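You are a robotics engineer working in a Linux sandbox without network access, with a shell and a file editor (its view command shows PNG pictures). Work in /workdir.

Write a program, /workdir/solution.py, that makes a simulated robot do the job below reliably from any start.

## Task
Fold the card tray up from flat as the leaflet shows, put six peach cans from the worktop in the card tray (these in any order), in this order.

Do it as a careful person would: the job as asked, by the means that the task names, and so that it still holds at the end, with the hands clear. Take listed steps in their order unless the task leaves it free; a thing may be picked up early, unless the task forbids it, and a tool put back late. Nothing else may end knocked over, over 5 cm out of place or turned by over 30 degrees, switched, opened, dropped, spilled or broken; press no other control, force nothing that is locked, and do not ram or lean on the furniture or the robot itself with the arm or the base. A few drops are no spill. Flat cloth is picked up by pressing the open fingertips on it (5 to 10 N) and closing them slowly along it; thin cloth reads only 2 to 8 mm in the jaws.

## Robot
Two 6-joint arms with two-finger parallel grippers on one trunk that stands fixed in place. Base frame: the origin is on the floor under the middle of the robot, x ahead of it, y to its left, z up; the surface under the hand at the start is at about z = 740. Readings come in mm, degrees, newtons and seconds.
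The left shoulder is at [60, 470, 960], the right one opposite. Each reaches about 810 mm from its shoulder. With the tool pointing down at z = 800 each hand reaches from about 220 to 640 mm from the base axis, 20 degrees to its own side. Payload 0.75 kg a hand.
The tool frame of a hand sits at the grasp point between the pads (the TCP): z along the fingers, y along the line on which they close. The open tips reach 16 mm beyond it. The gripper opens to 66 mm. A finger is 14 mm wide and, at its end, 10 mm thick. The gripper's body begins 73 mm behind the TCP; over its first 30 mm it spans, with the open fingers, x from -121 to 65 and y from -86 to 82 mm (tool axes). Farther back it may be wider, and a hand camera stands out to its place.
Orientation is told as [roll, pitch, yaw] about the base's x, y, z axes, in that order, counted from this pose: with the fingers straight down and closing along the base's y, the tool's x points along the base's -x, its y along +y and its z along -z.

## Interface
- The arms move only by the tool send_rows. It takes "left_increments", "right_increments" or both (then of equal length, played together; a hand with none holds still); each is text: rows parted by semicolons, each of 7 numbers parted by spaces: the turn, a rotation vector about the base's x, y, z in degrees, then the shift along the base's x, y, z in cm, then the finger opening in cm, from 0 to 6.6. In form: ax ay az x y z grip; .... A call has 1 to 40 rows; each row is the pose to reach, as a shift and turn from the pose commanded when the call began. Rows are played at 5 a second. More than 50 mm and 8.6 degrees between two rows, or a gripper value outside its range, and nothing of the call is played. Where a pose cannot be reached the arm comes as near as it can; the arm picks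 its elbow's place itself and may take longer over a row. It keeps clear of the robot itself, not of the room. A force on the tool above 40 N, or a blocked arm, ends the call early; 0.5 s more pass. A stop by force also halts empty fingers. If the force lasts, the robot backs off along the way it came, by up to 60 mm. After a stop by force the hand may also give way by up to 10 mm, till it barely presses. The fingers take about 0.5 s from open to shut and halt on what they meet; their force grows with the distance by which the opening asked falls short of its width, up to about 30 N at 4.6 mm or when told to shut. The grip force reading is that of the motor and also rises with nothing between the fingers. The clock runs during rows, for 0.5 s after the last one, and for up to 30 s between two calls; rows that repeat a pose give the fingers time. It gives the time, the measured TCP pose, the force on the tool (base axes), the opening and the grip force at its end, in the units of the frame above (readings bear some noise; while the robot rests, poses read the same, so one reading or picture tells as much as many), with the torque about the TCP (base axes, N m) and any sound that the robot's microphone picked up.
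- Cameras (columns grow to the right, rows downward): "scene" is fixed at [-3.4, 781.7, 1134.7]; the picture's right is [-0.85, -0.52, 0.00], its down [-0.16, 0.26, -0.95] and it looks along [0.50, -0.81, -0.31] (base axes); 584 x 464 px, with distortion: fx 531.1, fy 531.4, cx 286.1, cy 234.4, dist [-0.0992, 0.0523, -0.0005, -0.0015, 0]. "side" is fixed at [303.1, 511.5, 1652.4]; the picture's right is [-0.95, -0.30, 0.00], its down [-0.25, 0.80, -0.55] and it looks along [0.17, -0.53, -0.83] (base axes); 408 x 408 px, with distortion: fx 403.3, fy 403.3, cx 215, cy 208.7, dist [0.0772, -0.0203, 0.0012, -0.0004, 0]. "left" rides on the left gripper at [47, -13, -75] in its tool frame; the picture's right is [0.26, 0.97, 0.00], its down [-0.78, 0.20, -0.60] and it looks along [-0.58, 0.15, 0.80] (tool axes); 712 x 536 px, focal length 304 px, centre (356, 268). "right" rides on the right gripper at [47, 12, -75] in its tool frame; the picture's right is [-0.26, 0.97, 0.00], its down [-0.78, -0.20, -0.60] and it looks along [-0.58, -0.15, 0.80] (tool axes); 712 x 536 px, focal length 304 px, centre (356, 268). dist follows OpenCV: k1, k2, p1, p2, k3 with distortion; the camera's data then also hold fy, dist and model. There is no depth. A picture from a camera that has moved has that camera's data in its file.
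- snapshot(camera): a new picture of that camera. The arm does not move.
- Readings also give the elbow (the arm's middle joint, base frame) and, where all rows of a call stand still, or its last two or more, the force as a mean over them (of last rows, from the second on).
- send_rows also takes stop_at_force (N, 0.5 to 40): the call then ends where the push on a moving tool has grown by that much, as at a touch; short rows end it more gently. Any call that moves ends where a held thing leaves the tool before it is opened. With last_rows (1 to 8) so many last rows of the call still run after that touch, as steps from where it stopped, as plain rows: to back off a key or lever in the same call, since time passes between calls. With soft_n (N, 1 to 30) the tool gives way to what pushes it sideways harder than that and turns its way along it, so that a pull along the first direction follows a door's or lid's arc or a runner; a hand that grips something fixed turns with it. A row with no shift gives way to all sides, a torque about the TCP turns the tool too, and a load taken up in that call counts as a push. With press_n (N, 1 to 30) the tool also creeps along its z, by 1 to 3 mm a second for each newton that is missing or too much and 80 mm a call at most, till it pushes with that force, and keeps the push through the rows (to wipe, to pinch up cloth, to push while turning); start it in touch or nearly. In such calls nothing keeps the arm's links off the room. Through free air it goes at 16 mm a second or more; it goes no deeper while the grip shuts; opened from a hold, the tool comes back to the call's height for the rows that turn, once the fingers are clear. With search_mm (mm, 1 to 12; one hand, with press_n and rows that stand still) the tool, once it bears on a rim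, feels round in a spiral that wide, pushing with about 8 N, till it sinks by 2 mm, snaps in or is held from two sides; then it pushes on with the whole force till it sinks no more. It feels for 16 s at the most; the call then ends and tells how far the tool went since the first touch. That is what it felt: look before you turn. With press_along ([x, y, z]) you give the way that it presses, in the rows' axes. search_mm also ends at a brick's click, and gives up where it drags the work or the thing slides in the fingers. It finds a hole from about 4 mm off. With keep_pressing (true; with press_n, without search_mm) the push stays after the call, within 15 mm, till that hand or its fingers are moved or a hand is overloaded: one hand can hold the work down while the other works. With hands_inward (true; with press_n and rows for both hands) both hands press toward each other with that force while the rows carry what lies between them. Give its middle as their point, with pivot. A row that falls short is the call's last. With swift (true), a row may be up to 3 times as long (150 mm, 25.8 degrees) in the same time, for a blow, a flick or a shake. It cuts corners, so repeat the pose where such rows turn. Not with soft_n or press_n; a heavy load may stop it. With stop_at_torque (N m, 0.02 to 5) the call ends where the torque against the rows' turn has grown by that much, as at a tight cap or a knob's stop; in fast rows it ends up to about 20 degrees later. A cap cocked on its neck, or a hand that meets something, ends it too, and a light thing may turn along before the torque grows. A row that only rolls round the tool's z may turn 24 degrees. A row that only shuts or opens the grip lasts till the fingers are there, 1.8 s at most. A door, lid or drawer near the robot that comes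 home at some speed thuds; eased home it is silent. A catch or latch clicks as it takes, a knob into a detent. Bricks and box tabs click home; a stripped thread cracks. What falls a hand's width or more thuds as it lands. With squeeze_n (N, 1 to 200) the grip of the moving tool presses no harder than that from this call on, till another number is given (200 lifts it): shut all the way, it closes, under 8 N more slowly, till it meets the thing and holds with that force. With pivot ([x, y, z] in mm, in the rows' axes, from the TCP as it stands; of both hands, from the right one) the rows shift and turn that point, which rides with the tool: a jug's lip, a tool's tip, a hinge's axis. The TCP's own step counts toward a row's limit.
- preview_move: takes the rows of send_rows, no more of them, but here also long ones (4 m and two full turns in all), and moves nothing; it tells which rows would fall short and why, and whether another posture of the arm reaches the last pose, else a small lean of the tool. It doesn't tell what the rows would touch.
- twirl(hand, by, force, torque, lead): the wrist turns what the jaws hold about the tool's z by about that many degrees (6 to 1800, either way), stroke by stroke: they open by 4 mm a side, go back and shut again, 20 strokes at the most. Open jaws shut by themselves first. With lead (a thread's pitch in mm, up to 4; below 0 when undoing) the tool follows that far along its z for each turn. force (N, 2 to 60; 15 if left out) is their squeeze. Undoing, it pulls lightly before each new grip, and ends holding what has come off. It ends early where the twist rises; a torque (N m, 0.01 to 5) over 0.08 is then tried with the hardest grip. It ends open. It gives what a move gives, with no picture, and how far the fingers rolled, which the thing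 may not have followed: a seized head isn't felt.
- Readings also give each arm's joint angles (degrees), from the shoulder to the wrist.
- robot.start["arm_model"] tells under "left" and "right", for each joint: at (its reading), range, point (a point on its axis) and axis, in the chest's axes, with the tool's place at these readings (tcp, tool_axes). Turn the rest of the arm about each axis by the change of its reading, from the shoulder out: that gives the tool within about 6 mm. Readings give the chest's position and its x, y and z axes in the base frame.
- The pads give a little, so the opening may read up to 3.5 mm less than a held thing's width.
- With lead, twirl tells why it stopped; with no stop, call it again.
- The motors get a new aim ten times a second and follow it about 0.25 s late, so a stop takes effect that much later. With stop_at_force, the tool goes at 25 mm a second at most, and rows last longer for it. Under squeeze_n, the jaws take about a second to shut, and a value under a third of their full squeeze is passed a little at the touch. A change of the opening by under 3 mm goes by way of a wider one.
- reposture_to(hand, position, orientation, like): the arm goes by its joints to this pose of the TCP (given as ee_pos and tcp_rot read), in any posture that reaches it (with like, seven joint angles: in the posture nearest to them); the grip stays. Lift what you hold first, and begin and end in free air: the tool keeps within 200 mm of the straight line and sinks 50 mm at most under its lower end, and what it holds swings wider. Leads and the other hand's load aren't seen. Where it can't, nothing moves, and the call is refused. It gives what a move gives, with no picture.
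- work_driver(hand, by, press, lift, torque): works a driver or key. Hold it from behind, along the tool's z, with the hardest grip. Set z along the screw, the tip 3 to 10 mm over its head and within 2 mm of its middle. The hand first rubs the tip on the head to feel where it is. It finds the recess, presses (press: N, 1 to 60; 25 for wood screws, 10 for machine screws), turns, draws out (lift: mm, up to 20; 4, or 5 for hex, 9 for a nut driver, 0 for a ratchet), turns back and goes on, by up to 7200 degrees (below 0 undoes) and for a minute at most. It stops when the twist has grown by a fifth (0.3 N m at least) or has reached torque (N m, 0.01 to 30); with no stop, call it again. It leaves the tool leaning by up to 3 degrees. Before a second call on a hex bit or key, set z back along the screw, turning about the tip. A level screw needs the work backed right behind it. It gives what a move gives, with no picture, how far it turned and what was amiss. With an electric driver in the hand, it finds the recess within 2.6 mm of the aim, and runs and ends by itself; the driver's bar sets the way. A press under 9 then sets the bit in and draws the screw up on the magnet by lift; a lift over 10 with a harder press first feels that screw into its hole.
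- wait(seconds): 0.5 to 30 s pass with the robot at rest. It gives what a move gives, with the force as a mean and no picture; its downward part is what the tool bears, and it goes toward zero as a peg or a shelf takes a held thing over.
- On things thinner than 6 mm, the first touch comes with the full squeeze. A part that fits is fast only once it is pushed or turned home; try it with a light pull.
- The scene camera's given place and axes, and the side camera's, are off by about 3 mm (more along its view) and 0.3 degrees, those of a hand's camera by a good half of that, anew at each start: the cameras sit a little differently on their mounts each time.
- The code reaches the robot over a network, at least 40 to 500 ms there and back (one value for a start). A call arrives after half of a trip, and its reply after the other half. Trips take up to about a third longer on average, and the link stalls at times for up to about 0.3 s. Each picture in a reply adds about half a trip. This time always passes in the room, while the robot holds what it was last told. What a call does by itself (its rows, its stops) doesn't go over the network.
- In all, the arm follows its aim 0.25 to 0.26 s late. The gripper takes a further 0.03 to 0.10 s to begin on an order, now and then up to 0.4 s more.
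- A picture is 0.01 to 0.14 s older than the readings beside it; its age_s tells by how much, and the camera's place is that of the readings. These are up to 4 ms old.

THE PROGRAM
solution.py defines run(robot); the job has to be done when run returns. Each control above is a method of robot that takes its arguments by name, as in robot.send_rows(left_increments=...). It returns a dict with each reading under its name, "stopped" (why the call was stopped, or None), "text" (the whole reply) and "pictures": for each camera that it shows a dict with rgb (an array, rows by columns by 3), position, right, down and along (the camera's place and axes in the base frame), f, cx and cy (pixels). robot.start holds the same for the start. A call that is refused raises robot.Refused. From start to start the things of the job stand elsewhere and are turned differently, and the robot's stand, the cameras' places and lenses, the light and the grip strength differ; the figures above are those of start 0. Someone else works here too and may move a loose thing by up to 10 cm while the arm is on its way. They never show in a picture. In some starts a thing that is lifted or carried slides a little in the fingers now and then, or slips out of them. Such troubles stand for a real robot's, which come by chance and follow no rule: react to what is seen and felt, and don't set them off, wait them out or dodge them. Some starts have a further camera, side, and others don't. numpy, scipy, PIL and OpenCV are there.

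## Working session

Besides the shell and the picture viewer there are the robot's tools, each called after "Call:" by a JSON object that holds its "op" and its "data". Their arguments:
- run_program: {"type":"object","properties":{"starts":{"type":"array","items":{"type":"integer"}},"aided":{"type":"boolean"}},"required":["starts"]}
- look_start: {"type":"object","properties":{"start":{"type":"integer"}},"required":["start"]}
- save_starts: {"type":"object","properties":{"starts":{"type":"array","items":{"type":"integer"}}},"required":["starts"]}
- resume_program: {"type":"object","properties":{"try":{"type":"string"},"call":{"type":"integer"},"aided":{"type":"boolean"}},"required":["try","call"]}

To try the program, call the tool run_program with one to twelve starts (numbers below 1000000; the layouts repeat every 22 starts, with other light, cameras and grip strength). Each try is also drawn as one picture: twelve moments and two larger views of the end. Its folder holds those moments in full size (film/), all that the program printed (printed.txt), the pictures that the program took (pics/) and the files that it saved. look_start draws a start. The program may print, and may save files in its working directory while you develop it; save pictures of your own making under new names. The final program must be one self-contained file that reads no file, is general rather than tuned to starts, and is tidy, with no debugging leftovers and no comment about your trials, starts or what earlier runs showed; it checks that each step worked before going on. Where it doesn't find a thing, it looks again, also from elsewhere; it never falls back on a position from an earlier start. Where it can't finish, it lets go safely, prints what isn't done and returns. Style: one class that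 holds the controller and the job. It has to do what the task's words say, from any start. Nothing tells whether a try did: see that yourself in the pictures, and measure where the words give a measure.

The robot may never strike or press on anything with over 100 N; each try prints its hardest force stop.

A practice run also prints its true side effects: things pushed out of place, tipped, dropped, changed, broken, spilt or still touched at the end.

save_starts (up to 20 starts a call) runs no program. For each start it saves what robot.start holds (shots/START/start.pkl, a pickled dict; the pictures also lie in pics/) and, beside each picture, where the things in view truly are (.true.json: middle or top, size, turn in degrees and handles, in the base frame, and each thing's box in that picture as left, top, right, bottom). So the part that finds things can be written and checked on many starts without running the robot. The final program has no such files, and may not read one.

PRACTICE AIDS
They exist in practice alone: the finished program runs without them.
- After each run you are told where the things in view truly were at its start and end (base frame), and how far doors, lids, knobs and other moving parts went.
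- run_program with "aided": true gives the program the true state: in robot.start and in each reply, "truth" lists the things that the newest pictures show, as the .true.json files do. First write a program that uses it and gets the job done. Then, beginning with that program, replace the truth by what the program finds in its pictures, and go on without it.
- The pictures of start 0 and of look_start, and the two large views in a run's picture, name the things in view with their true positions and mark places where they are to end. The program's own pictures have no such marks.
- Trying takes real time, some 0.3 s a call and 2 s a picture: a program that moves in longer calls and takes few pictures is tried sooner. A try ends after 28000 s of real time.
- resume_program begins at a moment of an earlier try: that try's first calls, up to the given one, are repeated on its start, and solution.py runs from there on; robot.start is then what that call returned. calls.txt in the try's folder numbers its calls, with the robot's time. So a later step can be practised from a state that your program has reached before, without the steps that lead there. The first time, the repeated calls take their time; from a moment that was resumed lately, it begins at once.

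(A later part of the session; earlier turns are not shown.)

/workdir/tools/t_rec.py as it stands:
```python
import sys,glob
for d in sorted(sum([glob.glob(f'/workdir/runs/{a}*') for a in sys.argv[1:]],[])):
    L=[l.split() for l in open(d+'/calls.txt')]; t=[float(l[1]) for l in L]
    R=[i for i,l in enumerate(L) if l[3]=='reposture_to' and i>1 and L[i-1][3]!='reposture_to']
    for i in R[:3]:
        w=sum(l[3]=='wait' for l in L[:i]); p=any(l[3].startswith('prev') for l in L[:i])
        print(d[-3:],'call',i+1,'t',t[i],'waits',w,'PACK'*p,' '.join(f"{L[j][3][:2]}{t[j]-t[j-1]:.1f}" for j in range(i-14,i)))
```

```bash
cd /workdir && cmp solution.py old/final_v2.py && echo same && wc solution.py && python3 tools/t_rec.py 075 | head -80; ls runs | tail -15
```

```text
same
 1550 10679 81131 solution.py
173 call 367 t 909.6 waits 17 PACK sn0.1 sn0.4 se2.3 sn0.1 sn0.4 pr0.9 pr0.3 pr0.2 pr0.2 pr0.3 se3.0 sn0.1 se1.7 se1.4
175 call 363 t 1016.4 waits 19 PACK sn0.6 se2.5 sn0.3 sn0.6 pr1.1 pr0.4 pr0.5 pr0.4 pr0.4 pr0.4 se3.1 sn0.3 se1.9 se1.6
176 call 128 t 359.4 waits 7  sn0.6 se9.8 sn0.3 sn0.6 sn0.7 se5.4 se2.9 se3.0 wa10.8 se2.1 wa10.8 se1.1 se3.1 se3.0
176 call 147 t 420.5 waits 9  sn0.7 se10.2 sn0.3 sn0.5 sn0.7 se5.8 se2.8 se2.9 wa10.8 se1.6 wa10.8 se1.0 se3.0 se3.0
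177 call 263 t 856.7 waits 18  sn0.8 sn1.0 se7.3 sn0.5 sn0.8 sn0.9 se5.3 se2.2 se3.8 se2.4 se1.8 se1.2 se3.0 se3.2
179 call 39 t 73.8 waits 0  sn0.6 se5.5 sn0.2 sn0.5 sn0.6 se4.4 se5.6 se3.1 se3.6 sn0.3 sn0.4 sn0.6 se4.2 se2.2
181 call 510 t 1162.5 waits 18 PACK se2.4 sn0.2 sn0.4 pr0.9 se4.5 sn0.1 se1.3 sn0.1 se1.6 se2.0 se1.7 se2.1 se1.5 se1.4
181 call 534 t 1200.4 waits 18 PACK sn0.1 sn0.5 pr1.0 se4.5 sn0.2 se1.3 sn0.2 se1.5 se2.1 se1.6 se2.1 se4.6 se1.4 se1.5
073_start10
073_start16
074_start170
075_start171
075_start172
075_start173
075_start174
075_start175
075_start176
075_start177
075_start178
075_start179
075_start180
075_start181
075_start182
```

```bash
cd /workdir && cat tools/t_rec.py; ls runs/075_start176; for s in 171 172 173 174 175 176 177 178 179 180 181 182; do echo "== $s"; cat runs/075_start$s/printed.txt | tail -5; tail -1 runs/075_start$s/calls.txt | cut -c1-150; done
```

```text
import sys,glob
for d in sorted(sum([glob.glob(f'/workdir/runs/{a}*') for a in sys.argv[1:]],[])):
    L=[l.split() for l in open(d+'/calls.txt')]; t=[float(l[1]) for l in L]
    R=[i for i,l in enumerate(L) if l[3]=='reposture_to' and i>1 and L[i-1][3]!='reposture_to']
    for i in R[:3]:
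        w=sum(l[3]=='wait' for l in L[:i]); p=any(l[3].startswith('prev') for l in L[:i])
        print(d[-3:],'call',i+1,'t',t[i],'waits',w,'PACK'*p,' '.join(f"{L[j][3][:2]}{t[j]-t[j-1]:.1f}" for j in range(i-14,i)))
calls.txt
film
film.png
pics
printed.txt
solution.py
== 171
Done: the tray is folded and locked, and the six cans stand in it.
534 1213.4 s snapshot
== 172
Done: the tray is folded and locked, and the six cans stand in it.
521 1185.3 s snapshot
== 173
Done: the tray is folded and locked, and the six cans stand in it.
533 1142.7 s snapshot
== 174
Done: the tray is folded and locked, and the six cans stand in it.
501 1058.9 s snapshot
== 175
Done: the tray is folded and locked, and the six cans stand in it.
563 1330.9 s snapshot
== 176
Done: the tray is folded and locked, and the six cans stand in it.
531 1272.9 s snapshot
== 177
Done: the tray is folded and locked, and the six cans stand in it.
565 1522.9 s snapshot
== 178
Done: the tray is folded and locked, and the six cans stand in it.
521 1166.8 s snapshot
== 179
Done: the tray is folded and locked, and the six cans stand in it.
528 1251.4 s snapshot
== 180
Done: the tray is folded and locked, and the six cans stand in it.
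530 1364.3 s snapshot
== 181
Done: the tray is folded and locked, and the six cans stand in it.
580 1270.8 s snapshot
== 182
Done: the tray is folded and locked, and the six cans stand in it.
520 1146.7 s snapshot
```

```bash
cd /workdir && sed -n 1,420p solution.py
```

```text
"""Fold a card tray up from its flat blank and put six cans in it.

The arms are soft and their readings are off, so one estimate is kept of the errors of arms and cameras, the place of
the tray and the angle of each crease; every picture of the card's edges refines it. The job is a loop: look, choose
the step that the state of the tray calls for, do it. A step that has not worked is thereby due again.

Units are millimetres, degrees and newtons. In the tray's frame x runs across it, away from the robot, and y along it,
to the left. k (1 or -1) names a long wall by the sign of its x, s an end or a hand by the sign of its y.
"""

from collections import Counter, namedtuple
from contextlib import suppress
from itertools import pairwise, product
from operator import itemgetter

import cv2
import numpy as np
from scipy.ndimage import map_coordinates
from scipy.spatial.transform import Rotation

SIDE = {"left": 1, "right": -1}
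HAND = {1: "left", -1: "right"}
MOST_TRIES = 20  # of any one kind of step

# Arm: waist, shoulder, elbow, forearm roll, wrist pitch, wrist roll.
Q_LOW = np.array([-175.0, -104, 2, -175, -105, -175])
Q_HIGH = np.array([175.0, 70, 178, 175, 126, 175])
FRICTION = np.array([0.17, 1.2, 0.45, 0.1, 0.25, 0.1])  # degrees by which a joint trails
SAG = np.array([0, 1.285, 0.59, 4.5, 2.5, 0])  # degrees per metre of weighted lever
STIFFNESS = np.array([2.7, 4.2, 4.0, 1.2, 2.2, 0.5])  # N m per degree
TOOL_DOWN = np.diag([-1.0, 1, -1])
WRIST_TO_TOOL = np.array([[0, 0, 1.0], [0, 1, 0], [-1, 0, 0]])
TIP = np.array([0, 0, 15.0])  # middle of the shut fingertips, tool frame
TIP_HALF_WIDTH, TIP_THICKNESS = 5.3, 7.0
FINGER_OUTLINE = np.array([[13.18, 14.31, -10.3], [9.25, -0.31, 14.56], [-0.67, -0.6, 13.9], [-12.81, 2.77, -19.74]])

# The blank as it lies flat, with the origin under its middle.
CARD = 3.0
WALL_X, WALL_EDGE = 76.5, 129.5
EAR_Y, END_Y, TOP_Y, INNER_Y, INNER_EDGE = 110.0, 113.3, 166.6, 173.3, 224.4
END_PARTS = ("outer", "top", "inner")
END_SHAPES = [(0, 0), (15, 0), (35, 15), (55, 55), (90, 50), (90, 90)]  # angles of the top and the inner crease

# The cans, and their places in the tray.
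CAN_RADIUS, CAN_HEIGHT, GRIP_HEIGHT, CARRY_HEIGHT = 26.5, 90.0, 62.0, 115.0
CAN_WEIGHT = np.array([0, 0, 2.0])
SLOTS = [(x, y) for y in (0, 66, -66) for x in (37, -37)]

# Kinds of pixel, their hues (red against green, green against blue), and what each says for card or can.
GREY, WOOD, ORANGE, PINK, RED, WHITE = range(6)
HUES = np.float32([(0, 0), (0.08, 0.13), (0.24, 0.14), (0.19, -0.01), (0.35, 0.01)])
CARD_EVIDENCE = np.float32([0, -1, 0, 0.3, 1, -0.7])
CAN_EVIDENCE = np.float32([0, -1, 1, 0, 0, 0])
CELL = 3.0
GRID = np.dstack(np.meshgrid(np.arange(120, 900, CELL), np.arange(-600, 600, CELL), indexing="ij"))

# Indices into the vector of unknowns.
ARM = {"left": 0, "right": 17}  # joint offsets 6, stand 5, camera mount 6
SCENE, SHAKE, TRAY, FOLDS = 34, 40, 46, 52  # scene camera 6, error of one picture 6, tray 6, creases
PLACE = TRAY + np.array([0, 1, 5])  # x, y and yaw of the tray

Row = namedtuple("Row", "p axes grip push")  # TCP, tool axes, opening, force to exert
Plan = namedtuple("Plan", "worth hand slot pick put lean")  # for a can; pick and put are headings of the hand
NO_PUSH = np.zeros(3)


class Interrupted(Exception):
    """A step was broken off; it may be tried again."""


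class Unfinished(Exception):
    """The job cannot be finished."""


# ---------------------------------------------------------------------- geometry

def turn(axis, degrees):
    c, s = np.cos(np.radians(degrees)), np.sin(np.radians(degrees))
    return np.array({"x": [[1, 0, 0], [0, c, -s], [0, s, c]],
                     "y": [[c, 0, s], [0, 1, 0], [-s, 0, c]],
                     "z": [[c, -s, 0], [s, c, 0], [0, 0, 1]]}[axis])


def to_vector(matrix):
    return np.degrees(Rotation.from_matrix(matrix).as_rotvec())


def to_matrix(vector):
    return Rotation.from_rotvec(np.radians(vector)).as_matrix()


def from_angles(angles):
    return turn("z", angles[2]) @ turn("y", angles[1]) @ turn("x", angles[0]) @ TOOL_DOWN


def unit(v):
    return v / np.linalg.norm(v, axis=-1, keepdims=True)


def wrap(degrees):
    return (degrees + 180) % 360 - 180


def square_grid(reach, cell):
    steps = np.arange(-int(reach / cell), int(reach / cell) + 1) * cell
    return np.dstack(np.meshgrid(steps, steps, indexing="ij"))


def raised(row, height):
    """The same row that much higher, and with no force."""
    return row._replace(p=row.p + [0, 0, height], push=NO_PUSH)


def between(a, b, t):
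    """The row that lies the fraction t of the way from a to b; it has b's opening."""
    axes = to_matrix(to_vector(b.axes @ a.axes.T) * t) @ a.axes
    return Row(a.p + (b.p - a.p) * t, axes, b.grip, a.push + (b.push - a.push) * t)


def rows_needed(a, b, step, swing):
    sizes = (np.linalg.norm(b.p - a.p) / step, np.linalg.norm(to_vector(b.axes @ a.axes.T)) / swing,
             np.linalg.norm(b.push - a.push) / 8, 0.5)
    return int(np.ceil(max(sizes) - 1e-6))


def line(start, stops, step=20.0, swing=5.0):
    """Rows along straight lines from a start through stops."""
    rows = []
    for a, b in pairwise([start, *stops]):
        count = rows_needed(a, b, step, swing)
        rows += [between(a, b, (i + 1) / count) for i in range(count)]
    return rows


def padded(rows, count):
    return rows + rows[-1:] * (count - len(rows))


# ---------------------------------------------------------------------- the arms

def shoulder(hand):
    return np.array([60.0, 470 * SIDE[hand], 960])


def bearing(hand, point):
    return np.degrees(np.arctan2(*(point - shoulder(hand))[1::-1]))


def links(hand, q):
    """Axes of the upper arm, the forearm, the rolled forearm and the wrist."""
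    s = SIDE[hand]
    upper = turn("z", -s * q[0]) @ turn("y", q[1])
    fore = upper @ turn("y", q[2] - 90)
    rolled = fore @ turn("x", -s * q[3])
    return upper, fore, rolled, rolled @ turn("y", q[4]) @ turn("x", -s * q[5])


def forward(hand, q):
    """The tool's place and axes at these joint angles."""
    upper, fore, _, wrist = links(hand, q)
    p = shoulder(hand) + upper @ [60, 0, 300] + 300 * fore[:, 0] + 199.7 * wrist[:, 0]
    return p, wrist @ WRIST_TO_TOOL


def inverse(hand, p, axes, near=None):
    """Joint angles for a tool pose, or None if it lies beyond reach."""
    s, upper, crook = SIDE[hand], np.hypot(60, 300), np.degrees(np.arctan2(60, 300))
    w = p - 199.7 * axes[:, 2] - shoulder(hand)
    cos = (w @ w - upper ** 2 - 300 ** 2) / (2 * upper * 300)
    if abs(cos) > 1:
        return None
    bend = np.arccos(cos)
    lean = np.arctan2(np.hypot(w[0], w[1]), w[2]) - np.arctan2(300 * np.sin(bend), upper + 300 * cos)
    q = [-s * np.degrees(np.arctan2(w[1], w[0])), np.degrees(lean) - crook, np.degrees(bend) + crook]
    m = (turn("z", -s * q[0]) @ turn("y", q[1] + q[2] - 90)).T @ axes @ WRIST_TO_TOOL.T
    a, b, c = np.degrees([np.arctan2(m[1, 0], -m[2, 0]), np.arccos(np.clip(m[0, 0], -1, 1)),
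                          np.arctan2(m[0, 1], m[0, 2])])
    both = [np.array(q + [-s * a, b, -s * c]), np.array(q + [wrap(180 - s * a), -b, wrap(180 - s * c)])]
    return both[0] if near is None else min(both, key=lambda one: np.abs(one - near).sum())


def joint_room(q):
    """Degrees left to the nearest joint limit or to a stretched elbow."""
    return -99 if q is None else min((q - Q_LOW).min(), (Q_HIGH - q).min(), q[2] - 22)


def sag(hand, q):
    """Degrees by which the joints yield to the arm's weight."""
    upper, fore, rolled, wrist = links(hand, q)
    elbow, arm, tool = upper @ [60, 0, 300], 300 * fore[:, 0], 100 * wrist[:, 0]
    levers = np.array([0 * arm, 3 * elbow + 2 * arm + tool, 2 * arm + tool, tool, tool, 0 * arm])
    about = np.array([upper[:, 1]] * 3 + [-SIDE[hand] * fore[:, 0]] + [rolled[:, 1]] * 2)
    return SAG * (np.cross(levers, [0, 0, -1e-3]) * about).sum(1)


def give(hand, q, push):
    """Degrees by which the joints yield when the fingertips push with this force."""
    p, axes = forward(hand, q)
    moved = [forward(hand, q + d) for d in np.eye(6) * 0.01]
    return np.array([(b + a @ TIP - p - axes @ TIP) @ push for b, a in moved]) / np.radians(10) / STIFFNESS


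def hand_balls(row):
    """Middles and radii of balls that cover a gripper in this pose."""
    fingers = [(0, s * (row.grip / 2 + 3.5 + 0.29 * d), 15 - d, 5 + 0.2 * d)
               for s in (1, -1) for d in (4, 15, 28, 43, 60, 78)]
    rail = [(0, y, -90, 23) for y in (-63, -32, 0, 32, 63)]
    body = [(42, 0, -85, 32), (-96, 0, -110, 32), (-55, 0, -112, 26), (0, 0, -130, 42), (0, 0, -185, 42)]
    balls = np.array(fingers + rail + body)
    return row.p + balls[:, :3] @ row.axes.T, balls[:, 3]


def gap_between(one, other):
    """How near two grippers come to each other."""
    (a, size_a), (b, size_b) = hand_balls(one), hand_balls(other)
    return (np.linalg.norm(a[:, None] - b, axis=2) - size_a[:, None] - size_b).min()


def gap_to_cans(row, feet):
    """How near a gripper comes to cans that stand at these points."""
    middles, sizes = hand_balls(row)
    d = middles[:, None] - np.reshape(feet, (-1, 3))
    out, up = np.hypot(d[..., 0], d[..., 1]) - CAN_RADIUS, d[..., 2] - CAN_HEIGHT
    gaps = np.hypot(np.maximum(out, 0), np.maximum(up, 0)) + np.minimum(np.maximum(out, up), 0)
    return (gaps - sizes[:, None]).min(initial=999)


# ---------------------------------------------------------------------- the card

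def make_panels():
    """name: (parent, point on the crease, crease axis, outline, numbers of the cut edges), all as lying flat."""
    def mirrored(half, flip):
        return np.array(half + [np.multiply(p, flip) for p in half[::-1]], float)

    base = mirrored([(WALL_X, -END_Y), (WALL_X, END_Y)], [-1, 1])
    wall = mirrored([(WALL_X, EAR_Y), (WALL_EDGE, EAR_Y)], [1, -1])
    ear = np.array([(127.5, EAR_Y), (124.3, 157.7), (111.7, 182.5), (83.5, 182.5), (79.5, 178.5), (79.5, EAR_Y)])
    outer = mirrored([(78, END_Y), (78, TOP_Y)], [-1, 1])
    top = mirrored([(74, TOP_Y), (74, INNER_Y)], [-1, 1])
    inner = mirrored([(74, INNER_Y), (70.9, INNER_EDGE), (55.5, INNER_EDGE), (53.5, 227.3), (27.5, 227.3),
                      (25.5, INNER_EDGE)], [-1, 1])
    panels = {("base",): (None, None, None, base, [])}
    for k in (1, -1):
        panels["wall", k] = (("base",), [k * WALL_X, 0], [0, -k, 0], wall * [k, 1], [1])
    for s in (1, -1):
        for k in (1, -1):
            panels["ear", k, s] = (("wall", k), [0, s * EAR_Y], [s, 0, 0], ear * [k, s], [0, 1, 2, 4])
        panels["outer", s] = (("base",), [0, s * END_Y], [s, 0, 0], outer * [1, s], [0, 2])
        panels["top", s] = (("outer", s), [0, s * TOP_Y], [s, 0, 0], top * [1, s], [])
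        panels["inner", s] = (("top", s), [0, s * INNER_Y], [s, 0, 0], inner * [1, s], [0, 1, 5, 9, 10])
    return panels


def make_edge_points(panels):
    """Points along cut edges and creases: panel number, place, outward direction, face, and whether on a crease."""
    found = []
    for number, (name, (_, _, _, outline, cuts)) in enumerate(panels.items()):
        creases = [1, 3] if name[0] in ("base", "top") else []
        for i, face in product(cuts + creases, (1, -1)):
            a, b = outline[i], outline[(i + 1) % len(outline)]
            length, way = np.linalg.norm(b - a), unit(b - a)
            out = np.array([way[1], -way[0]])
            out *= np.sign(out @ (a - outline.mean(0)))
            found += [(number, *(a + way * t), 0, *out, 0, face, i in creases)
                      for t in np.linspace(3, length - 3, int(length / 4))]
    found = np.array(found)
    return found[:, 0].astype(int), found[:, 1:4], found[:, 4:7], found[:, 7], found[:, 8] > 0


PANELS = make_panels()
FOLD = {name: FOLDS + i for i, name in enumerate(list(PANELS)[1:])}
FIRST_CORNERS = np.cumsum([len(panel[3]) for panel in PANELS.values()])[:-1]
EDGE_PANEL, EDGE_POINT, EDGE_OUT, EDGE_FACE, ON_CREASE = make_edge_points(PANELS)


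def place_panels(x):
    """For each panel the axes and the origin that carry its flat middle plane into the room."""
    axes = to_matrix([x[TRAY + 3], x[TRAY + 4], 0]) @ turn("z", x[TRAY + 5])
    placed = {("base",): (axes, x[TRAY:TRAY + 3] + axes[:, 2] * CARD / 2)}
    for name, index in FOLD.items():
        parent, point, axis = PANELS[name][:3]
        (axes, origin), point = placed[parent], np.array([*point, 0.0])
        fold = turn("x", axis[0] * x[index]) if axis[0] else turn("y", axis[1] * x[index])
        placed[name] = (axes @ fold, origin + axes @ (point - fold @ point))
    return placed


def place_edges(placed):
    """The edge points in the room, and the axes of the panel that each lies on."""
    axes, origins = (np.array(part)[EDGE_PANEL] for part in zip(*placed.values()))
    return np.einsum("nij,nj->ni", axes, EDGE_POINT) + origins, axes


def on_flap(s, outer, top, inner, length):
    """A point on the outside of an end's inner wall, that far from its crease; the way along it and into it."""
    def way(angle):
        return np.array([0, s * np.cos(np.radians(angle)), np.sin(np.radians(angle))])

    along, into = way(outer + top + inner), way(outer + top + inner + 90)
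    crease = [0, s * END_Y, CARD / 2] + (TOP_Y - END_Y) * way(outer) + (INNER_Y - TOP_Y) * way(outer + top)
    return crease + length * along - CARD / 2 * into, along, into


def stance(hand, lean=0.0, tilt=0.0, twist=0.0):
    """Tool axes in the tray's frame.

    The jaws close along the tray, or with a twist of 90 across it; the wrist leans to its own end and tilts to x.
    """
    return turn("y", tilt) @ turn("x", -SIDE[hand] * lean) @ turn("z", -SIDE[hand] * twist) @ TOOL_DOWN


def round_axis(point, heading, lean, grip=66.0):
    """The row that has the pads on either side of a point on a can's axis."""
    axes = turn("z", heading) @ turn("y", -lean) @ TOOL_DOWN
    return Row(point - 9 * axes[:, 2], axes, grip, NO_PUSH)


def round_can(foot, heading, lean, grip=66.0):
    """The row that has the pads round the upper part of a standing can."""
    return round_axis(foot + [0, 0, GRIP_HEIGHT], heading, lean, grip)


# ---------------------------------------------------------------------- pictures

def given_camera(pic):
    return np.asarray(pic["position"], float), np.column_stack([pic["right"], pic["down"], pic["along"]])


def project(pic, camera, points):
    d = (points - camera[0]) @ camera[1]
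    depth = np.maximum(d[..., 2], 1)
    u, v = d[..., 0] / depth, d[..., 1] / depth
    if "dist" in pic:
        k1, k2, p1, p2, k3 = pic["dist"]
        r = np.minimum(u * u + v * v, 1)
        grow = 1 + r * (k1 + r * (k2 + r * k3))
        u, v = u * grow + 2 * p1 * u * v + p2 * (r + 2 * u * u), v * grow + p1 * (r + 2 * v * v) + 2 * p2 * u * v
    return np.stack([pic["f"] * u + pic["cx"] - 0.5, pic.get("fy", pic["f"]) * v + pic["cy"] - 0.5], -1)


def pixel_slopes(pic, camera, points, normal):
    """How far each point's pixel goes along its normal for a millimetre along x, y and z."""
    pixels = project(pic, camera, points)
    return 100 * np.column_stack([((project(pic, camera, points + d) - pixels) * normal).sum(1)
                                  for d in np.eye(3) * 0.01])


def sample(image, pixels, outside=np.nan):
    return map_coordinates(image, [pixels[..., 1], pixels[..., 0]], order=1, cval=outside)


def mean_over(image, weights):
    """The weighted mean round each cell of an image."""
    return cv2.filter2D(image, -1, np.float32(weights / weights.sum()))


def find_edges(pic, pixels, normal, reach):
    """How far along each normal the red of the card ends, and whether it does."""
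    far = np.ceil(reach.max())
    t = np.arange(-far - 4, far + 4.01, 0.5)
    spots = pixels[:, None] + normal[:, None] * t[:, None]
    red, light = sample(pic["red"], spots), sample(pic["light"], spots, 0)
    drop, off = red[:, 6:-10] - red[:, 10:-6], np.abs(t[8:-8]) / reach[:, None]
    clean = (red[:, 2:-14] > 0.28) & (np.minimum(red[:, 16:], red[:, 12:-4]) < 0.24) & (light[:, 16:] > 45)
    drop = np.where(clean & np.isfinite(drop) & (off <= 1), drop, 0)
    best = np.clip((np.minimum(drop, 0.3) * (1 - 0.5 * off)).argmax(1), 1, drop.shape[1] - 2)
    a, b, c = (drop[np.arange(len(drop)), best + i] for i in (-1, 0, 1))
    return t[8:-8][best] + 0.5 * np.clip((a - c) / (2 * (a - 2 * b + c) - 1e-9), -1, 1), b > 0.05


class TrayJob:
    """Moves the arms, keeps the estimate, folds the tray and fills it."""

    def __init__(self, robot):
        self.robot = robot
        self.reading = robot.start
        self.commanded = {h: self.read_pose(h) for h in SIDE}  # as the robot was told
        self.aim = {h: Row(*self.read_pose(h), 66.0, NO_PUSH) for h in SIDE}  # as the hand is meant to be
        self.driven = {h: self.read_joints(h) for h in SIDE}
        self.heading = {h: np.zeros(6) for h in SIDE}  # which way each joint last went

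        self.mount = {}
        for hand in SIDE:
            (place, lens), (p, axes) = given_camera(robot.start["pictures"][hand]), self.read_pose(hand)
            self.mount[hand] = (axes.T @ (place - p), axes.T @ lens)
        arm = [1.5] * 6 + [2.5] * 3 + [0.3] * 2 + [1.7] * 3 + [0.2] * 3
        scene, shake, tray = [4.0] * 3 + [0.35] * 3, [1] * 6, [10, 10, 1, 0.05, 0.05, 3]
        self.cov = np.diag(np.square(arm + arm + scene + shake + tray + [0.1] * len(FOLD)))
        self.x = np.zeros(len(self.cov))
        self.x[TRAY + 2] = 740

        self.table_edge, self.bare_spots = None, []
        self.cans, self.fallen = [], None
        self.taken = None  # the row in which the last can was gripped
        self.cracked, self.stroked, self.locked = set(), set(), set()  # ends
        self.clicks, self.seatings = 0, Counter()  # since an end was rolled
        self.drags = 0  # of the card, since the last fold
        self.misses = []  # the rows of failed tries at a can, since the last one was packed
        self.tries = Counter()

    # ------------------------------------------------------------------ moving

    def read_pose(self, hand):
        return np.array(self.reading[hand + "_ee_pos"], float), from_angles(self.reading[hand + "_tcp_rot"])

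    def read_joints(self, hand, pose=None):
        rough = np.delete(np.array(self.reading[hand + "_joint angles"], float), 2)
        q = inverse(hand, *(pose or self.read_pose(hand)), near=rough)
        return rough if q is None else q

    def opening(self, hand):
        return self.reading[hand + "_grip_width"]

    def true_tool(self, hand, q, x=None):
        """Where the tool really is when the joints read q."""
        error = (self.x if x is None else x)[ARM[hand]:]
        p, axes = forward(hand, q + error[:6])
        tilt = to_matrix([*error[9:11], 0])
        return shoulder(hand) + error[6:9] + tilt @ (p - shoulder(hand)), tilt @ axes
```

```bash
cd /workdir && sed -n 420,900p solution.py
```

```text
    def joints_for(self, hand, row, near=None):
        """The joint readings at which the tool really has this row's pose."""
        error = self.x[ARM[hand]:]
        tilt = to_matrix([*error[9:11], 0])
        q = inverse(hand, shoulder(hand) + tilt.T @ (row.p - shoulder(hand) - error[6:9]), tilt.T @ row.axes, near)
        return None if q is None else q - error[:6]

    def reach(self, hand, row, near=None):
        q = self.joints_for(hand, row, near)
        if joint_room(q) < 0:
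            raise Interrupted(f"the {hand} arm cannot reach {np.round(row.p)}")
        return q

    def comfort(self, hand, row):
        """Degrees that the arm keeps in this pose from its limits and from a straight wrist."""
        q = self.joints_for(hand, row)
        return -99 if q is None else min(joint_room(q), q[4] - 10)

    def tool(self, hand):
        return self.true_tool(hand, self.read_joints(hand))

    def call(self, control, **arguments):
        """Use one of the robot's controls; keep its readings and count the clicks heard."""
        try:
            reply = getattr(self.robot, control)(**arguments)
        except self.robot.Refused as refusal:
            raise Interrupted(f"{control} was refused: {refusal}") from refusal
        if "left_ee_pos" in reply:
            self.reading = reply
        self.clicks += sum(text.count("click") for text in reply["text"].splitlines() if text.startswith("heard"))
        return reply

    def take_up(self, hand, position, angles):
        """Send an arm to an absolute pose; from then on its commanded pose is known."""
        pose = (np.array(position, float), from_angles(angles))
        q = inverse(hand, *pose)
        if joint_room(q) < 0:
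            raise Interrupted(f"the {hand} arm cannot reach {np.round(position)}")
        self.call("reposture_to", hand=hand, position=list(pose[0]), orientation=list(angles),
                  like=list(np.insert(q, 2, 0)))
        self.commanded[hand] = pose
        self.rest_aim(hand)

    def rest_aim(self, hand):
        self.aim[hand] = Row(*self.tool(hand), self.aim[hand].grip, NO_PUSH)
        self.driven[hand] = self.read_joints(hand)

    def swing(self, hand, start, goal):
        """Rows that take an arm from one pose to another evenly in its joints."""
        ends = self.reach(hand, start, self.read_joints(hand)), self.reach(hand, goal)
        poses = [self.true_tool(hand, q) for q in np.linspace(*ends, 9)]
        size = max(max(np.linalg.norm(a[0] - b[0]) / 28, np.linalg.norm(to_vector(a[1] @ b[1].T)) / 7)
                   for a, b in pairwise(poses))
        return [Row(*self.true_tool(hand, q), goal.grip, NO_PUSH) for q in np.linspace(*ends, int(8 * size) + 2)[1:]]

    def commands_for(self, hand, rows):
        """Poses to command so that the soft, sticking joints follow the rows and exert their forces."""
        commands = []
        for row in rows:
            q = self.reach(hand, row, self.driven[hand])
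            if row.push.any():
                q = q + give(hand, q, row.push)
            self.heading[hand] = np.clip(self.heading[hand] + (q - self.driven[hand]) / 0.08, -1, 1)
            if row.push[2] < -10:
                self.heading[hand][1] = 1
            self.driven[hand] = q
            commands.append(Row(*forward(hand, q + FRICTION * self.heading[hand] - sag(hand, q)), row.grip, NO_PUSH))
        return commands

    def least_gap(self, paths):
        """How near the hands would come to each other."""
        both = [paths.get(h) or [self.aim[h]] for h in SIDE]
        return min(map(gap_between, *(padded(rows, max(map(len, both))) for rows in both)))

    def increments(self, commands):
        """The rows of each hand as the robot takes them."""
        texts = {}
        for hand, rows in commands.items():
            p, axes = self.commanded[hand]
            numbers = [[*to_vector(row.axes @ axes.T), *(row.p - p) / 10, row.grip / 10] for row in rows]
            texts[hand + "_increments"] = ";".join(" ".join(f"{v:.3f}" for v in row) for row in numbers)
        return texts

    def clear_of_body(self, hand, row):
        """Ask the robot whether an arm can come down to a row, and a little nearer, without meeting its body."""
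        joints = [self.joints_for(hand, row._replace(p=row.p + off)) for off in ([0, 0, 120], [-6, 0, -8])]
        if min(map(joint_room, joints)) < 0:
            return False
        rows = [Row(*forward(hand, q), row.grip, NO_PUSH) for q in joints]
        return "body" not in self.call("preview_move", **self.increments({hand: rows}))["text"]

    def send(self, commands, **options):
        """Make one call of send_rows."""
        reply = self.call("send_rows", **self.increments(commands), **options)
        for hand, rows in commands.items():
            self.commanded[hand] = rows[-1][:2]
        if reply["stopped"] or "out of reach" in reply["text"]:
            for hand in SIDE:
                q = self.read_joints(hand)
                self.commanded[hand] = forward(hand, q - sag(hand, q))
            raise Interrupted(reply["stopped"] or "a pose was out of reach")

    def play(self, paths, **options):
        """Play rows of one hand or of both together."""
        if self.least_gap(paths) < min(0, self.least_gap({}) - 1):
            raise Interrupted("the hands would meet")
        count = max(map(len, paths.values()))
        coarse = {h: self.commands_for(h, padded(rows, count)) for h, rows in paths.items()}
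        fine = {h: [Row(*self.commanded[h], 0, NO_PUSH)] for h in paths}
        for i in range(count):
            n = max(rows_needed(fine[h][-1], coarse[h][i], 48, 8.3) for h in paths)
            for hand, rows in fine.items():
                rows += [between(rows[-1], coarse[hand][i], (j + 1) / n) for j in range(n)]
        self.aim.update({h: rows[-1] for h, rows in paths.items()})
        for first in range(1, max(map(len, fine.values())), 40):
            self.send({h: rows[first:first + 40] for h, rows in fine.items()}, **options)

    def follow(self, paths, step=8.0, swing=3.0, hold=0, **options):
        """Take hands along straight lines through their stops, and hold the last one for some rows."""
        paths = {h: line(self.aim[h], stops, step, swing) for h, stops in paths.items()}
        self.play({h: padded(rows, len(rows) + hold) for h, rows in paths.items()}, **options)

    def at_least(self, hand, row, height):
        """The row with no force, raised if need be to that height over the table and drawn in to stay in reach."""
        row = raised(row, max(self.x[TRAY + 2] + height - row.p[2], 0))
        drawn = (row._replace(p=row.p + d * unit((shoulder(hand) - row.p) * [1, 1, 0])) for d in (0, 10, 20, 40))
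        return next((one for one in drawn if joint_room(self.joints_for(hand, one)) > 0), row)

    def go(self, goals, clear=85.0):
        """Take hands straight up, over at a clear height and down to their goals; wide of each other if need be."""
        for wide in (0, 50, 120):
            legs = {}
            for hand in SIDE if wide else goals:
                goal = goals.get(hand, self.aim[hand])
                up, over = self.at_least(hand, self.aim[hand], clear), self.at_least(hand, goal, clear)
                out, back = (row._replace(p=row.p + [0, SIDE[hand] * wide, 0.5 * wide]) for row in (up, over))
                legs[hand] = (line(self.aim[hand], [up, out] if wide else [up]), self.swing(hand, out, back),
                              line(back, [over, goal] if wide else [goal]))
            counts = [max(map(len, leg)) for leg in zip(*legs.values())]
            paths = {h: sum(map(padded, parts, counts), []) for h, parts in legs.items()}
            if self.least_gap(paths) > 8:
                break
        self.play(paths)

    def recover(self):
        """After a broken-off step: let go of the card, lift the hands, and take up their commanded poses anew."""
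        for hand in SIDE:
            self.rest_aim(hand)
        for hand in sorted(SIDE, key=lambda h: -self.aim[h].p[2]):
            row = self.aim[hand]._replace(grip=0 if self.has_can(hand) else np.clip(self.opening(hand), 30, 66))
            try:
                self.follow({hand: [row] * 3 + [self.at_least(hand, row, 140)]}, 15, squeeze_n=200)
            except Interrupted:
                self.rest_aim(hand)
        for hand in SIDE:
            with suppress(Interrupted):
                self.take_up(hand, self.read_pose(hand)[0] + [0, 0, 20], self.reading[hand + "_tcp_rot"])

    # ------------------------------------------------------------------ the estimate

    def angle(self, *name):
        return self.x[FOLD[name]]

    def end_angles(self, s):
        return [self.angle(part, s) for part in END_PARTS]

    def is_shut(self, s):
        outer, top, inner = self.end_angles(s)
        return outer > 78 and top + inner > 160

    def tray_axes(self):
        return turn("z", self.x[TRAY + 5])

    def on_tray(self, x, y, z):
        """A point given in the tray's frame, in the room."""
        return self.x[TRAY:TRAY + 3] + self.tray_axes() @ [x, y, z]

    def in_tray(self, points):
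        offsets = (points[..., :2] - self.x[TRAY:TRAY + 2]) @ self.tray_axes()[:2, :2]
        return np.all(np.abs(offsets) < [WALL_X - 15, EAR_Y - 20], axis=-1)

    def loosen(self, indices, spread):
        self.cov[indices, indices] += np.square(spread)

    def believe(self, indices, values, spread):
        self.x[indices], self.cov[indices], self.cov[:, indices] = values, 0, 0
        self.loosen(indices, spread)

    def expect(self, folds=(), shift=3.0, spin=1.5):
        """After handling, the tray may have moved a little; folds gives creases their likely angle and its spread."""
        self.loosen(PLACE, [shift, shift, spin])
        for name, (angle, spread) in dict(folds).items():
            self.believe([FOLD[name]], angle, spread)

    def expect_end(self, s, angles, spreads):
        self.expect({(part, s): pair for part, pair in zip(END_PARTS, zip(angles, spreads))})

    # ------------------------------------------------------------------ seeing

    def prepare(self, name, pic):
        """Add to a picture what the fits need: brightness, colour free of the camera's cast, and each pixel's kind."""
        rgb = cv2.GaussianBlur(pic["rgb"].astype(np.float32), (0, 0), 0.7)
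        light, hue = rgb.max(-1), (rgb[..., :2] - rgb[..., 1:]) / (rgb[..., :2] + rgb[..., 1:] + 20)
        hue -= np.median(hue[np.abs(hue).sum(-1) < 0.12], axis=0)
        kind = np.linalg.norm(hue[:, :, None] - HUES, axis=3).argmin(2).astype(np.uint8)
        kind[(kind == GREY) & (light > 1.05 * np.median(np.append(light[kind == WOOD], 100)))] = WHITE
        pic = dict(pic, name=name, light=light, red=hue[..., 0], colour=np.clip(hue.sum(-1) / 0.16, 0, 1), kind=kind)
        if name in SIDE:
            place, lens = given_camera(pic)
            axes = lens @ self.mount[name][1].T
            pic["joints"] = self.read_joints(name, (place - axes @ self.mount[name][0], axes))
        return pic

    def picture(self, name):
        return self.prepare(name, self.call("snapshot", camera=name)["pictures"][name])

    def camera_on_tool(self, hand, x):
        error = x[ARM[hand] + 11:]
        return self.mount[hand][0] + error[:3], to_matrix(error[3:6]) @ self.mount[hand][1]

    def camera(self, pic, x=None):
        """The true place and axes of the camera that took a picture."""
        x, name = self.x if x is None else x, pic["name"]
        if name in SIDE:
            p, axes = self.true_tool(name, pic["joints"], x)
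            offset, lens = self.camera_on_tool(name, x)
            place, lens = p + axes @ offset, axes @ lens
        else:
            place, lens = given_camera(pic)
            place, lens = place + x[SCENE:SCENE + 3], to_matrix(x[SCENE + 3:SCENE + 6]) @ lens
        return place + x[SHAKE:SHAKE + 3], to_matrix(x[SHAKE + 3:SHAKE + 6]) @ lens

    def fit_fingers(self, pic):
        """Find how a hand's camera sits on its mount from the outline of the open fingers."""
        hand, points, ways = pic["name"], [], []
        for s in (1, -1):
            for a, b in pairwise(FINGER_OUTLINE * [1, s, 1] + [0, s * 33, 0]):
                points += [a + (b - a) * t for t in np.linspace(0.15, 0.85, 10)]
                ways += [s * unit(b - a)] * 10
        points, ways, x = np.array(points), np.array(ways), self.x.copy()
        free = ARM[hand] + 11 + np.arange(3)
        for reach in (16, 12, 8, 5, 3):
            camera = self.camera_on_tool(hand, x)
            pixels = project(pic, camera, points)
            normal = unit(project(pic, camera, points + ways) - pixels)[:, ::-1] * [-1, 1]
            t = np.arange(-reach - 1, reach + 1.01, 0.25)
            light = sample(pic["light"], pixels[:, None] + normal[:, None] * t[:, None], 0)
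            rise = (light[:, 8:] - light[:, :-8]) * (light[:, :-8] < 70)
            miss, good = t[4:-4][rise.argmax(1)], rise.max(1) > 10
            slopes, step = -pixel_slopes(pic, camera, points, normal), np.zeros(3)
            for _ in range(8):
                weight = good / (1 + ((miss - slopes @ step) / max(0.5, reach / 4)) ** 2)
                step = np.linalg.solve(slopes.T @ (slopes * weight[:, None]) + np.eye(3) * 0.3,
                                       slopes.T @ (weight * miss) - 0.3 * x[free])
            x[free] += step
        if weight.mean() > 0.4:
            gain = self.cov[:, free] @ np.linalg.inv(self.cov[np.ix_(free, free)] + np.eye(3) * 0.35 ** 2)
            self.x += gain @ (x[free] - self.x[free])
            self.cov -= gain @ self.cov[free]

    @staticmethod
    def card_edges(pic, x, camera):
        """The model's edges as a camera sees them: points in the room, pixels, outward normals, and which show."""
        placed = place_panels(x)
        points, axes = place_edges(placed)
        out = np.einsum("nij,nj->ni", axes, EDGE_OUT)
        way, rays = np.cross(axes[:, :, 2], out), unit(points - camera[0])
        face, rim = axes[:, :, 2] * EDGE_FACE[:, None], unit(np.cross(way, rays)) * EDGE_FACE[:, None]
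        facing, onto_cut = (rays * face).sum(1) < -0.12, (rays * out).sum(1) < -0.7
        points = points + np.where(ON_CREASE[:, None], rim, face) * CARD / 2
        out = np.where(ON_CREASE[:, None], rim, np.where(facing[:, None], out, -face))
        pixels = project(pic, camera, points)
        along = project(pic, camera, points + way) - pixels
        normal = along[:, ::-1] * [-1, 1] / (np.linalg.norm(along, axis=1)[:, None] + 1e-9)
        normal *= np.sign(((project(pic, camera, points + out) - pixels) * normal).sum(1))[:, None]
        seen = (ON_CREASE | facing | onto_cut & (EDGE_FACE > 0)) & (rays @ camera[1][:, 2] > 0.3)
        for (number, name), beyond in product(enumerate(PANELS), (0.5, 5)):
            (axes, origin), outline = placed[name], PANELS[name][3]
            start, ray = (camera[0] - origin) @ axes, (points + beyond * ON_CREASE[:, None] * out - camera[0]) @ axes
            t = -start[2] / (ray[:, 2] + 1e-9)
            hit = start[:2] + ray[:, :2] * t[:, None]
            inside = ((hit > outline.min(0) - 0.5) & (hit < outline.max(0) + 0.5)).all(1) & (t > 0)
            seen &= ~(inside & (ON_CREASE | ((1 - t) * np.abs(ray[:, 2]) > 1) & (EDGE_PANEL != number)))
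        return points, pixels, normal, seen

    def edge_slopes(self, pic, x, camera, points, normal):
        """How each unknown shifts each edge point along its normal, in pixels."""
        pull = pixel_slopes(pic, camera, points, normal)
        spin = np.radians(np.cross(points - camera[0], pull))
        slopes = np.zeros((len(points), len(x)))
        first, count = (ARM[pic["name"]], 17) if pic["name"] in SIDE else (SCENE, 6)
        for i in [*range(first, first + count), *range(SHAKE, SHAKE + 6)]:
            moved = self.camera(pic, x + 0.01 * (np.arange(len(x)) == i))
            slopes[:, i] = -100 * (pull @ (moved[0] - camera[0]) + spin @ to_vector(moved[1] @ camera[1].T))
        slopes[:, TRAY:TRAY + 3] = pull
        slopes[:, TRAY + 3:TRAY + 6] = np.radians(np.cross(points - x[TRAY:TRAY + 3], pull))
        placed = place_panels(x)
        for number, name in enumerate(PANELS):
            own = EDGE_PANEL == number
            while name in FOLD:
                (parent, point, axis), (axes, origin) = PANELS[name][:3], placed[name]
                levers = points[own] - origin - axes @ [*point, 0]
                slopes[own, FOLD[name]] = np.radians(np.cross(levers, pull[own])) @ (axes @ axis)
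                name = parent
        return slopes

    def fit_card(self, pic):
        """Update all unknowns from the card's edges in a picture; returns how many edge points were found."""
        self.believe(np.arange(SHAKE, SHAKE + 6), 0, [0.4] * 3 + [0.1] * 3 if pic["name"] in SIDE else 0.01)
        x, prior = self.x.copy(), np.linalg.inv(self.cov)
        height, width = pic["red"].shape
        for scale in (1, 0.7, 0.45, 0.25, 0.12, 0.05, 0, 0):
            camera = self.camera(pic, x)
            points, pixels, normal, seen = self.card_edges(pic, x, camera)
            seen &= ((pixels > 4) & (pixels < [width - 5, height - 5])).all(1)
            if seen.sum() < 8:
                return 0
            slopes = self.edge_slopes(pic, x, camera, points, normal)[seen]
            doubt = np.sqrt(np.einsum("ni,ij,nj->n", slopes, self.cov, slopes))
            reach = 3 + scale * np.minimum(2.5 * doubt, 70)
            miss, good = find_edges(pic, pixels[seen], normal[seen], reach)
            step, noise = np.zeros(len(x)), reach / 4
            for slack in (3, 1, 1, 1, 1):
                weight = good / (1 + ((miss - slopes @ step) / (slack * noise)) ** 2) ** 2 / (1.5 * noise) ** 2
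                information = prior + slopes.T @ (slopes * weight[:, None])
                step = np.linalg.solve(information, slopes.T @ (weight * miss) + prior @ (self.x - x))
            x += step
        found = int((good & (np.abs(miss) < 1.5)).sum())
        if found < 8:
            return 0
        self.x, self.cov = x, np.linalg.inv(information)
        return found

    def from_above(self, pic, layer, height=0.0, grid=GRID):
        """One layer of a picture, redrawn as if all that it shows lay at that height over the table."""
        camera, points = self.camera(pic), np.dstack([grid, np.full(grid.shape[:2], self.x[TRAY + 2] + height)])
        pixels = project(pic, camera, points).astype(np.float32)
        pixels[unit(points - camera[0]) @ camera[1][:, 2] < (0.5 if pic["name"] in SIDE else 0.75)] = -9
        return cv2.remap(np.float32(layer), pixels[..., 0], pixels[..., 1], cv2.INTER_LINEAR)

    @staticmethod
    def outline_score(views, x):
        """How much red, less how much else, the card would cover in these views."""
        corners = np.vstack([origin + PANELS[name][3] @ axes[:, :2].T
                             for name, (axes, origin) in place_panels(x).items()])
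        score = 0
        for place, evidence in views:
            stretch = (place[2] - x[TRAY + 2]) / np.maximum(place[2] - corners[:, 2], 15)
            cells = (place[:2] + (corners[:, :2] - place[:2]) * stretch[:, None] - GRID[0, 0]) * 16 / CELL
            covered = np.zeros(evidence.shape, np.uint8)
            for polygon in np.split(np.int32(cells[:, ::-1]), FIRST_CORNERS):
                cv2.fillPoly(covered, [polygon], 1, shift=4)
            score += evidence[covered > 0].sum()
        return score * CELL ** 2 / 100 / len(views)

    def fit_outline(self, pics, anywhere):
        """Match the card's outline with the red in the pictures; where it is not as believed, start afresh."""
        views = [(self.camera(pic)[0], self.from_above(pic, CARD_EVIDENCE[pic["kind"]])) for pic in pics]
        folds = np.array(list(FOLD.values()))
        movable = {name: i for name, i in FOLD.items()
                   if self.tries["crack_wall"] and not (self.locked if name[0] == "wall" else name[-1] in self.locked)}

        def merit(x):
            return self.outline_score(views, x) - 0.6 * np.sqrt(np.abs(x - self.x)[folds]).sum()

        def best(x, indices, values):
            tried = np.tile(x, (len(values) + 1, 1))
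            tried[1:, indices] = np.reshape(values, (len(values), -1))
            return max(tried, key=merit)

        def settle(x, steps):
            for step in steps:
                x = best(x, PLACE, x[PLACE] + step * np.array([*product((-1, 0, 1), (-1, 0, 1), (-0.4, 0, 0.4))]))
            return x

        def bend(x):
            for name, i in movable.items():
                if name[0] == "wall":
                    x = best(x, [i], range(0, 111, 5))
                elif name[0] == "ear":
                    x = best(x, [i], range(-45, 91, 15))
                elif name[0] == "outer":
                    x = best(x, [i, i + 1, i + 2], [(a, *b) for a in range(0, 91, 15) for b in END_SHAPES])
                    for j in (i, i + 1, i + 2):
                        x = best(x, [j], np.maximum(x[j] + np.array([-10, -5, 5, 10]), 0))
            return x

        def search(x):
            return settle(bend(settle(bend(settle(x, (24, 24, 16, 16, 8, 8, 4, 2))), (4, 2, 1))), (2, 1))

        near = settle(self.x, (4, 2))
        if anywhere:
            near = best(near, PLACE, [*product(range(270, 660, 35), range(-210, 211, 35), range(-80, 81, 16))])
        x = search(near)
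        if merit(x) > merit(self.x) + 5:
            x = max(x, search(bend(self.x)), key=merit)
        if self.outline_score(views, x) > self.outline_score(views, self.x) + 5:
            off = np.abs(x - self.x)
            if np.any(off[PLACE] > [7, 7, 3]):
                self.believe(PLACE, x[PLACE], [12, 12, 3])
            self.believe(folds[off[folds] > 9], x[folds[off[folds] > 9]], 7)

    def locate(self, *hands, anywhere=False):
        """Look at the card with the scene camera and these hands; returns the pictures if they show it."""
        pics = [self.picture(name) for name in ("scene", *hands)]
        self.fit_outline(pics, anywhere)
        return pics if sum(map(self.fit_card, pics[::-1])) > 30 else []

    def can_map(self, pics, grid=GRID):
        """For each cell, how well the pictures show a silver lid and how well an orange body under it."""
        r = np.linalg.norm(square_grid(33, grid[1, 0, 0] - grid[0, 0, 0]), axis=2)
        outside, inside = (np.clip(1 - np.abs(r - radius) / 3.5, 0, 1) for radius in (27.5, 20.5))
        colour = sum(self.from_above(pic, pic["colour"] - 0.5, CAN_HEIGHT, grid) for pic in pics)
        orange = sum(self.from_above(pic, CAN_EVIDENCE[pic["kind"]], z, grid) for pic in pics for z in (25, 55))
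        return mean_over(colour, outside) - mean_over(colour, inside), mean_over(orange, r < 20) / 2

    def find_cans(self, pics):
        """The feet of the upright cans in the pictures, the surest first. In the tray only the lids show."""
        lid, body = self.can_map(pics)
        score, found = np.where(self.in_tray(GRID), lid / 2, np.minimum(lid, 2 * body)), []
        while len(found) < len(SLOTS) and score.max() > 0.5:
            place = GRID[np.unravel_index(score.argmax(), score.shape)]
            found.append(np.append(place, self.x[TRAY + 2] + CARD * self.in_tray(place)))
            score[np.linalg.norm(GRID - place, axis=2) < 46] = 0
        return found

    def find_lid(self, hand, foot, leeway):
        """Look closely at a can that should stand under a hand, within some leeway of a place; returns its foot."""
        offsets = square_grid(60, 1.0)
        lid, _ = self.can_map([self.picture(hand)], foot[:2] + offsets)
        lid[np.linalg.norm(offsets, axis=2) > 24] = 0
        off = offsets[np.unravel_index(lid.argmax(), lid.shape)]
        if lid.max() < 0.4 or np.linalg.norm(off) > leeway:
            raise Interrupted("the can has moved")
        return foot + [*off, 0]

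    def find_fallen(self, pics, grid=GRID):
        """The middle of a can that lies on its side and the heading of its lid, or None.

        From above it is a pink patch with a dark red band near its foot; unlike a drawing it has no paper beside it.
        """
        wood, orange, pink, red, white = (sum(self.from_above(pic, pic["kind"] == kind, CAN_RADIUS, grid)
                                              for pic in pics) for kind in (WOOD, ORANGE, PINK, RED, WHITE))
        offsets, found = square_grid(70, grid[1, 0, 0] - grid[0, 0, 0]), []
        free = np.all([np.linalg.norm(grid - can[:2], axis=2) > 45 for can in self.cans if self.in_tray(can)], 0)
        for heading in range(0, 360, 5):
            def strip(low, high, width, axes=turn("z", heading)[:2, :2]):
                along, across = np.moveaxis(offsets @ axes, 2, 0)
                return (along > low) & (along < high) & (np.abs(across) < width)

            score = mean_over(pink + orange / 2 - wood - red, strip(-25, 41, 27))
            score -= mean_over(pink + orange, strip(-50, 50, 36) & ~strip(-35, 41, 27))
            score -= mean_over(2 * white, strip(-45, 45, 50) & ~strip(-45, 45, 30))
            score += mean_over(red, strip(-35, -25, 27)) - mean_over(red, strip(-48, -38, 20))
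            found.append((np.max(score * free), heading, np.unravel_index(np.argmax(score * free), score.shape)))
        score, heading, cell = max(found)
        middle = np.append(grid[cell], self.x[TRAY + 2] + CAN_RADIUS)
        return (middle, heading) if score > 0.75 else None

    def find_bare_spots(self, pics):
        """Points of the worktop with nothing on or near them."""
        wood = np.max([self.from_above(pic, pic["kind"] == WOOD) for pic in pics], 0)
        bare = mean_over(wood, np.linalg.norm(square_grid(50, CELL), axis=2) < 50) > 0.98
        return [np.append(point, self.x[TRAY + 2]) for point in GRID[::10, ::10][bare[::10, ::10]]]

    def find_table_edge(self, pics):
        """The x of the table's near edge. Only pictures from above will do: its front is of the same wood."""
        wood = np.max([self.from_above(pic, pic["kind"] == WOOD) for pic in pics], 0)
        wood = wood[:, np.abs(GRID[0, :, 1]) < 400].mean(1)
        return GRID[(wood > 0.6 * wood.max()).argmax(), 0, 0]

    # ------------------------------------------------------------------ handling the card

    def spot(self, tip, axes, grip, finger=(0, 0, 0), push=(0, 0, 0), gap=None):
        """The row that brings a fingertip to tip, all in the tray's frame; the height is that of its lowest corner.

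        finger points to the finger that is meant, else it is the middle; gap is the opening that card between the
        fingers will leave.
        """
        offset = np.sign(np.round(axes[:, 1] @ finger, 6)) * (grip if gap is None else gap) / 2
```

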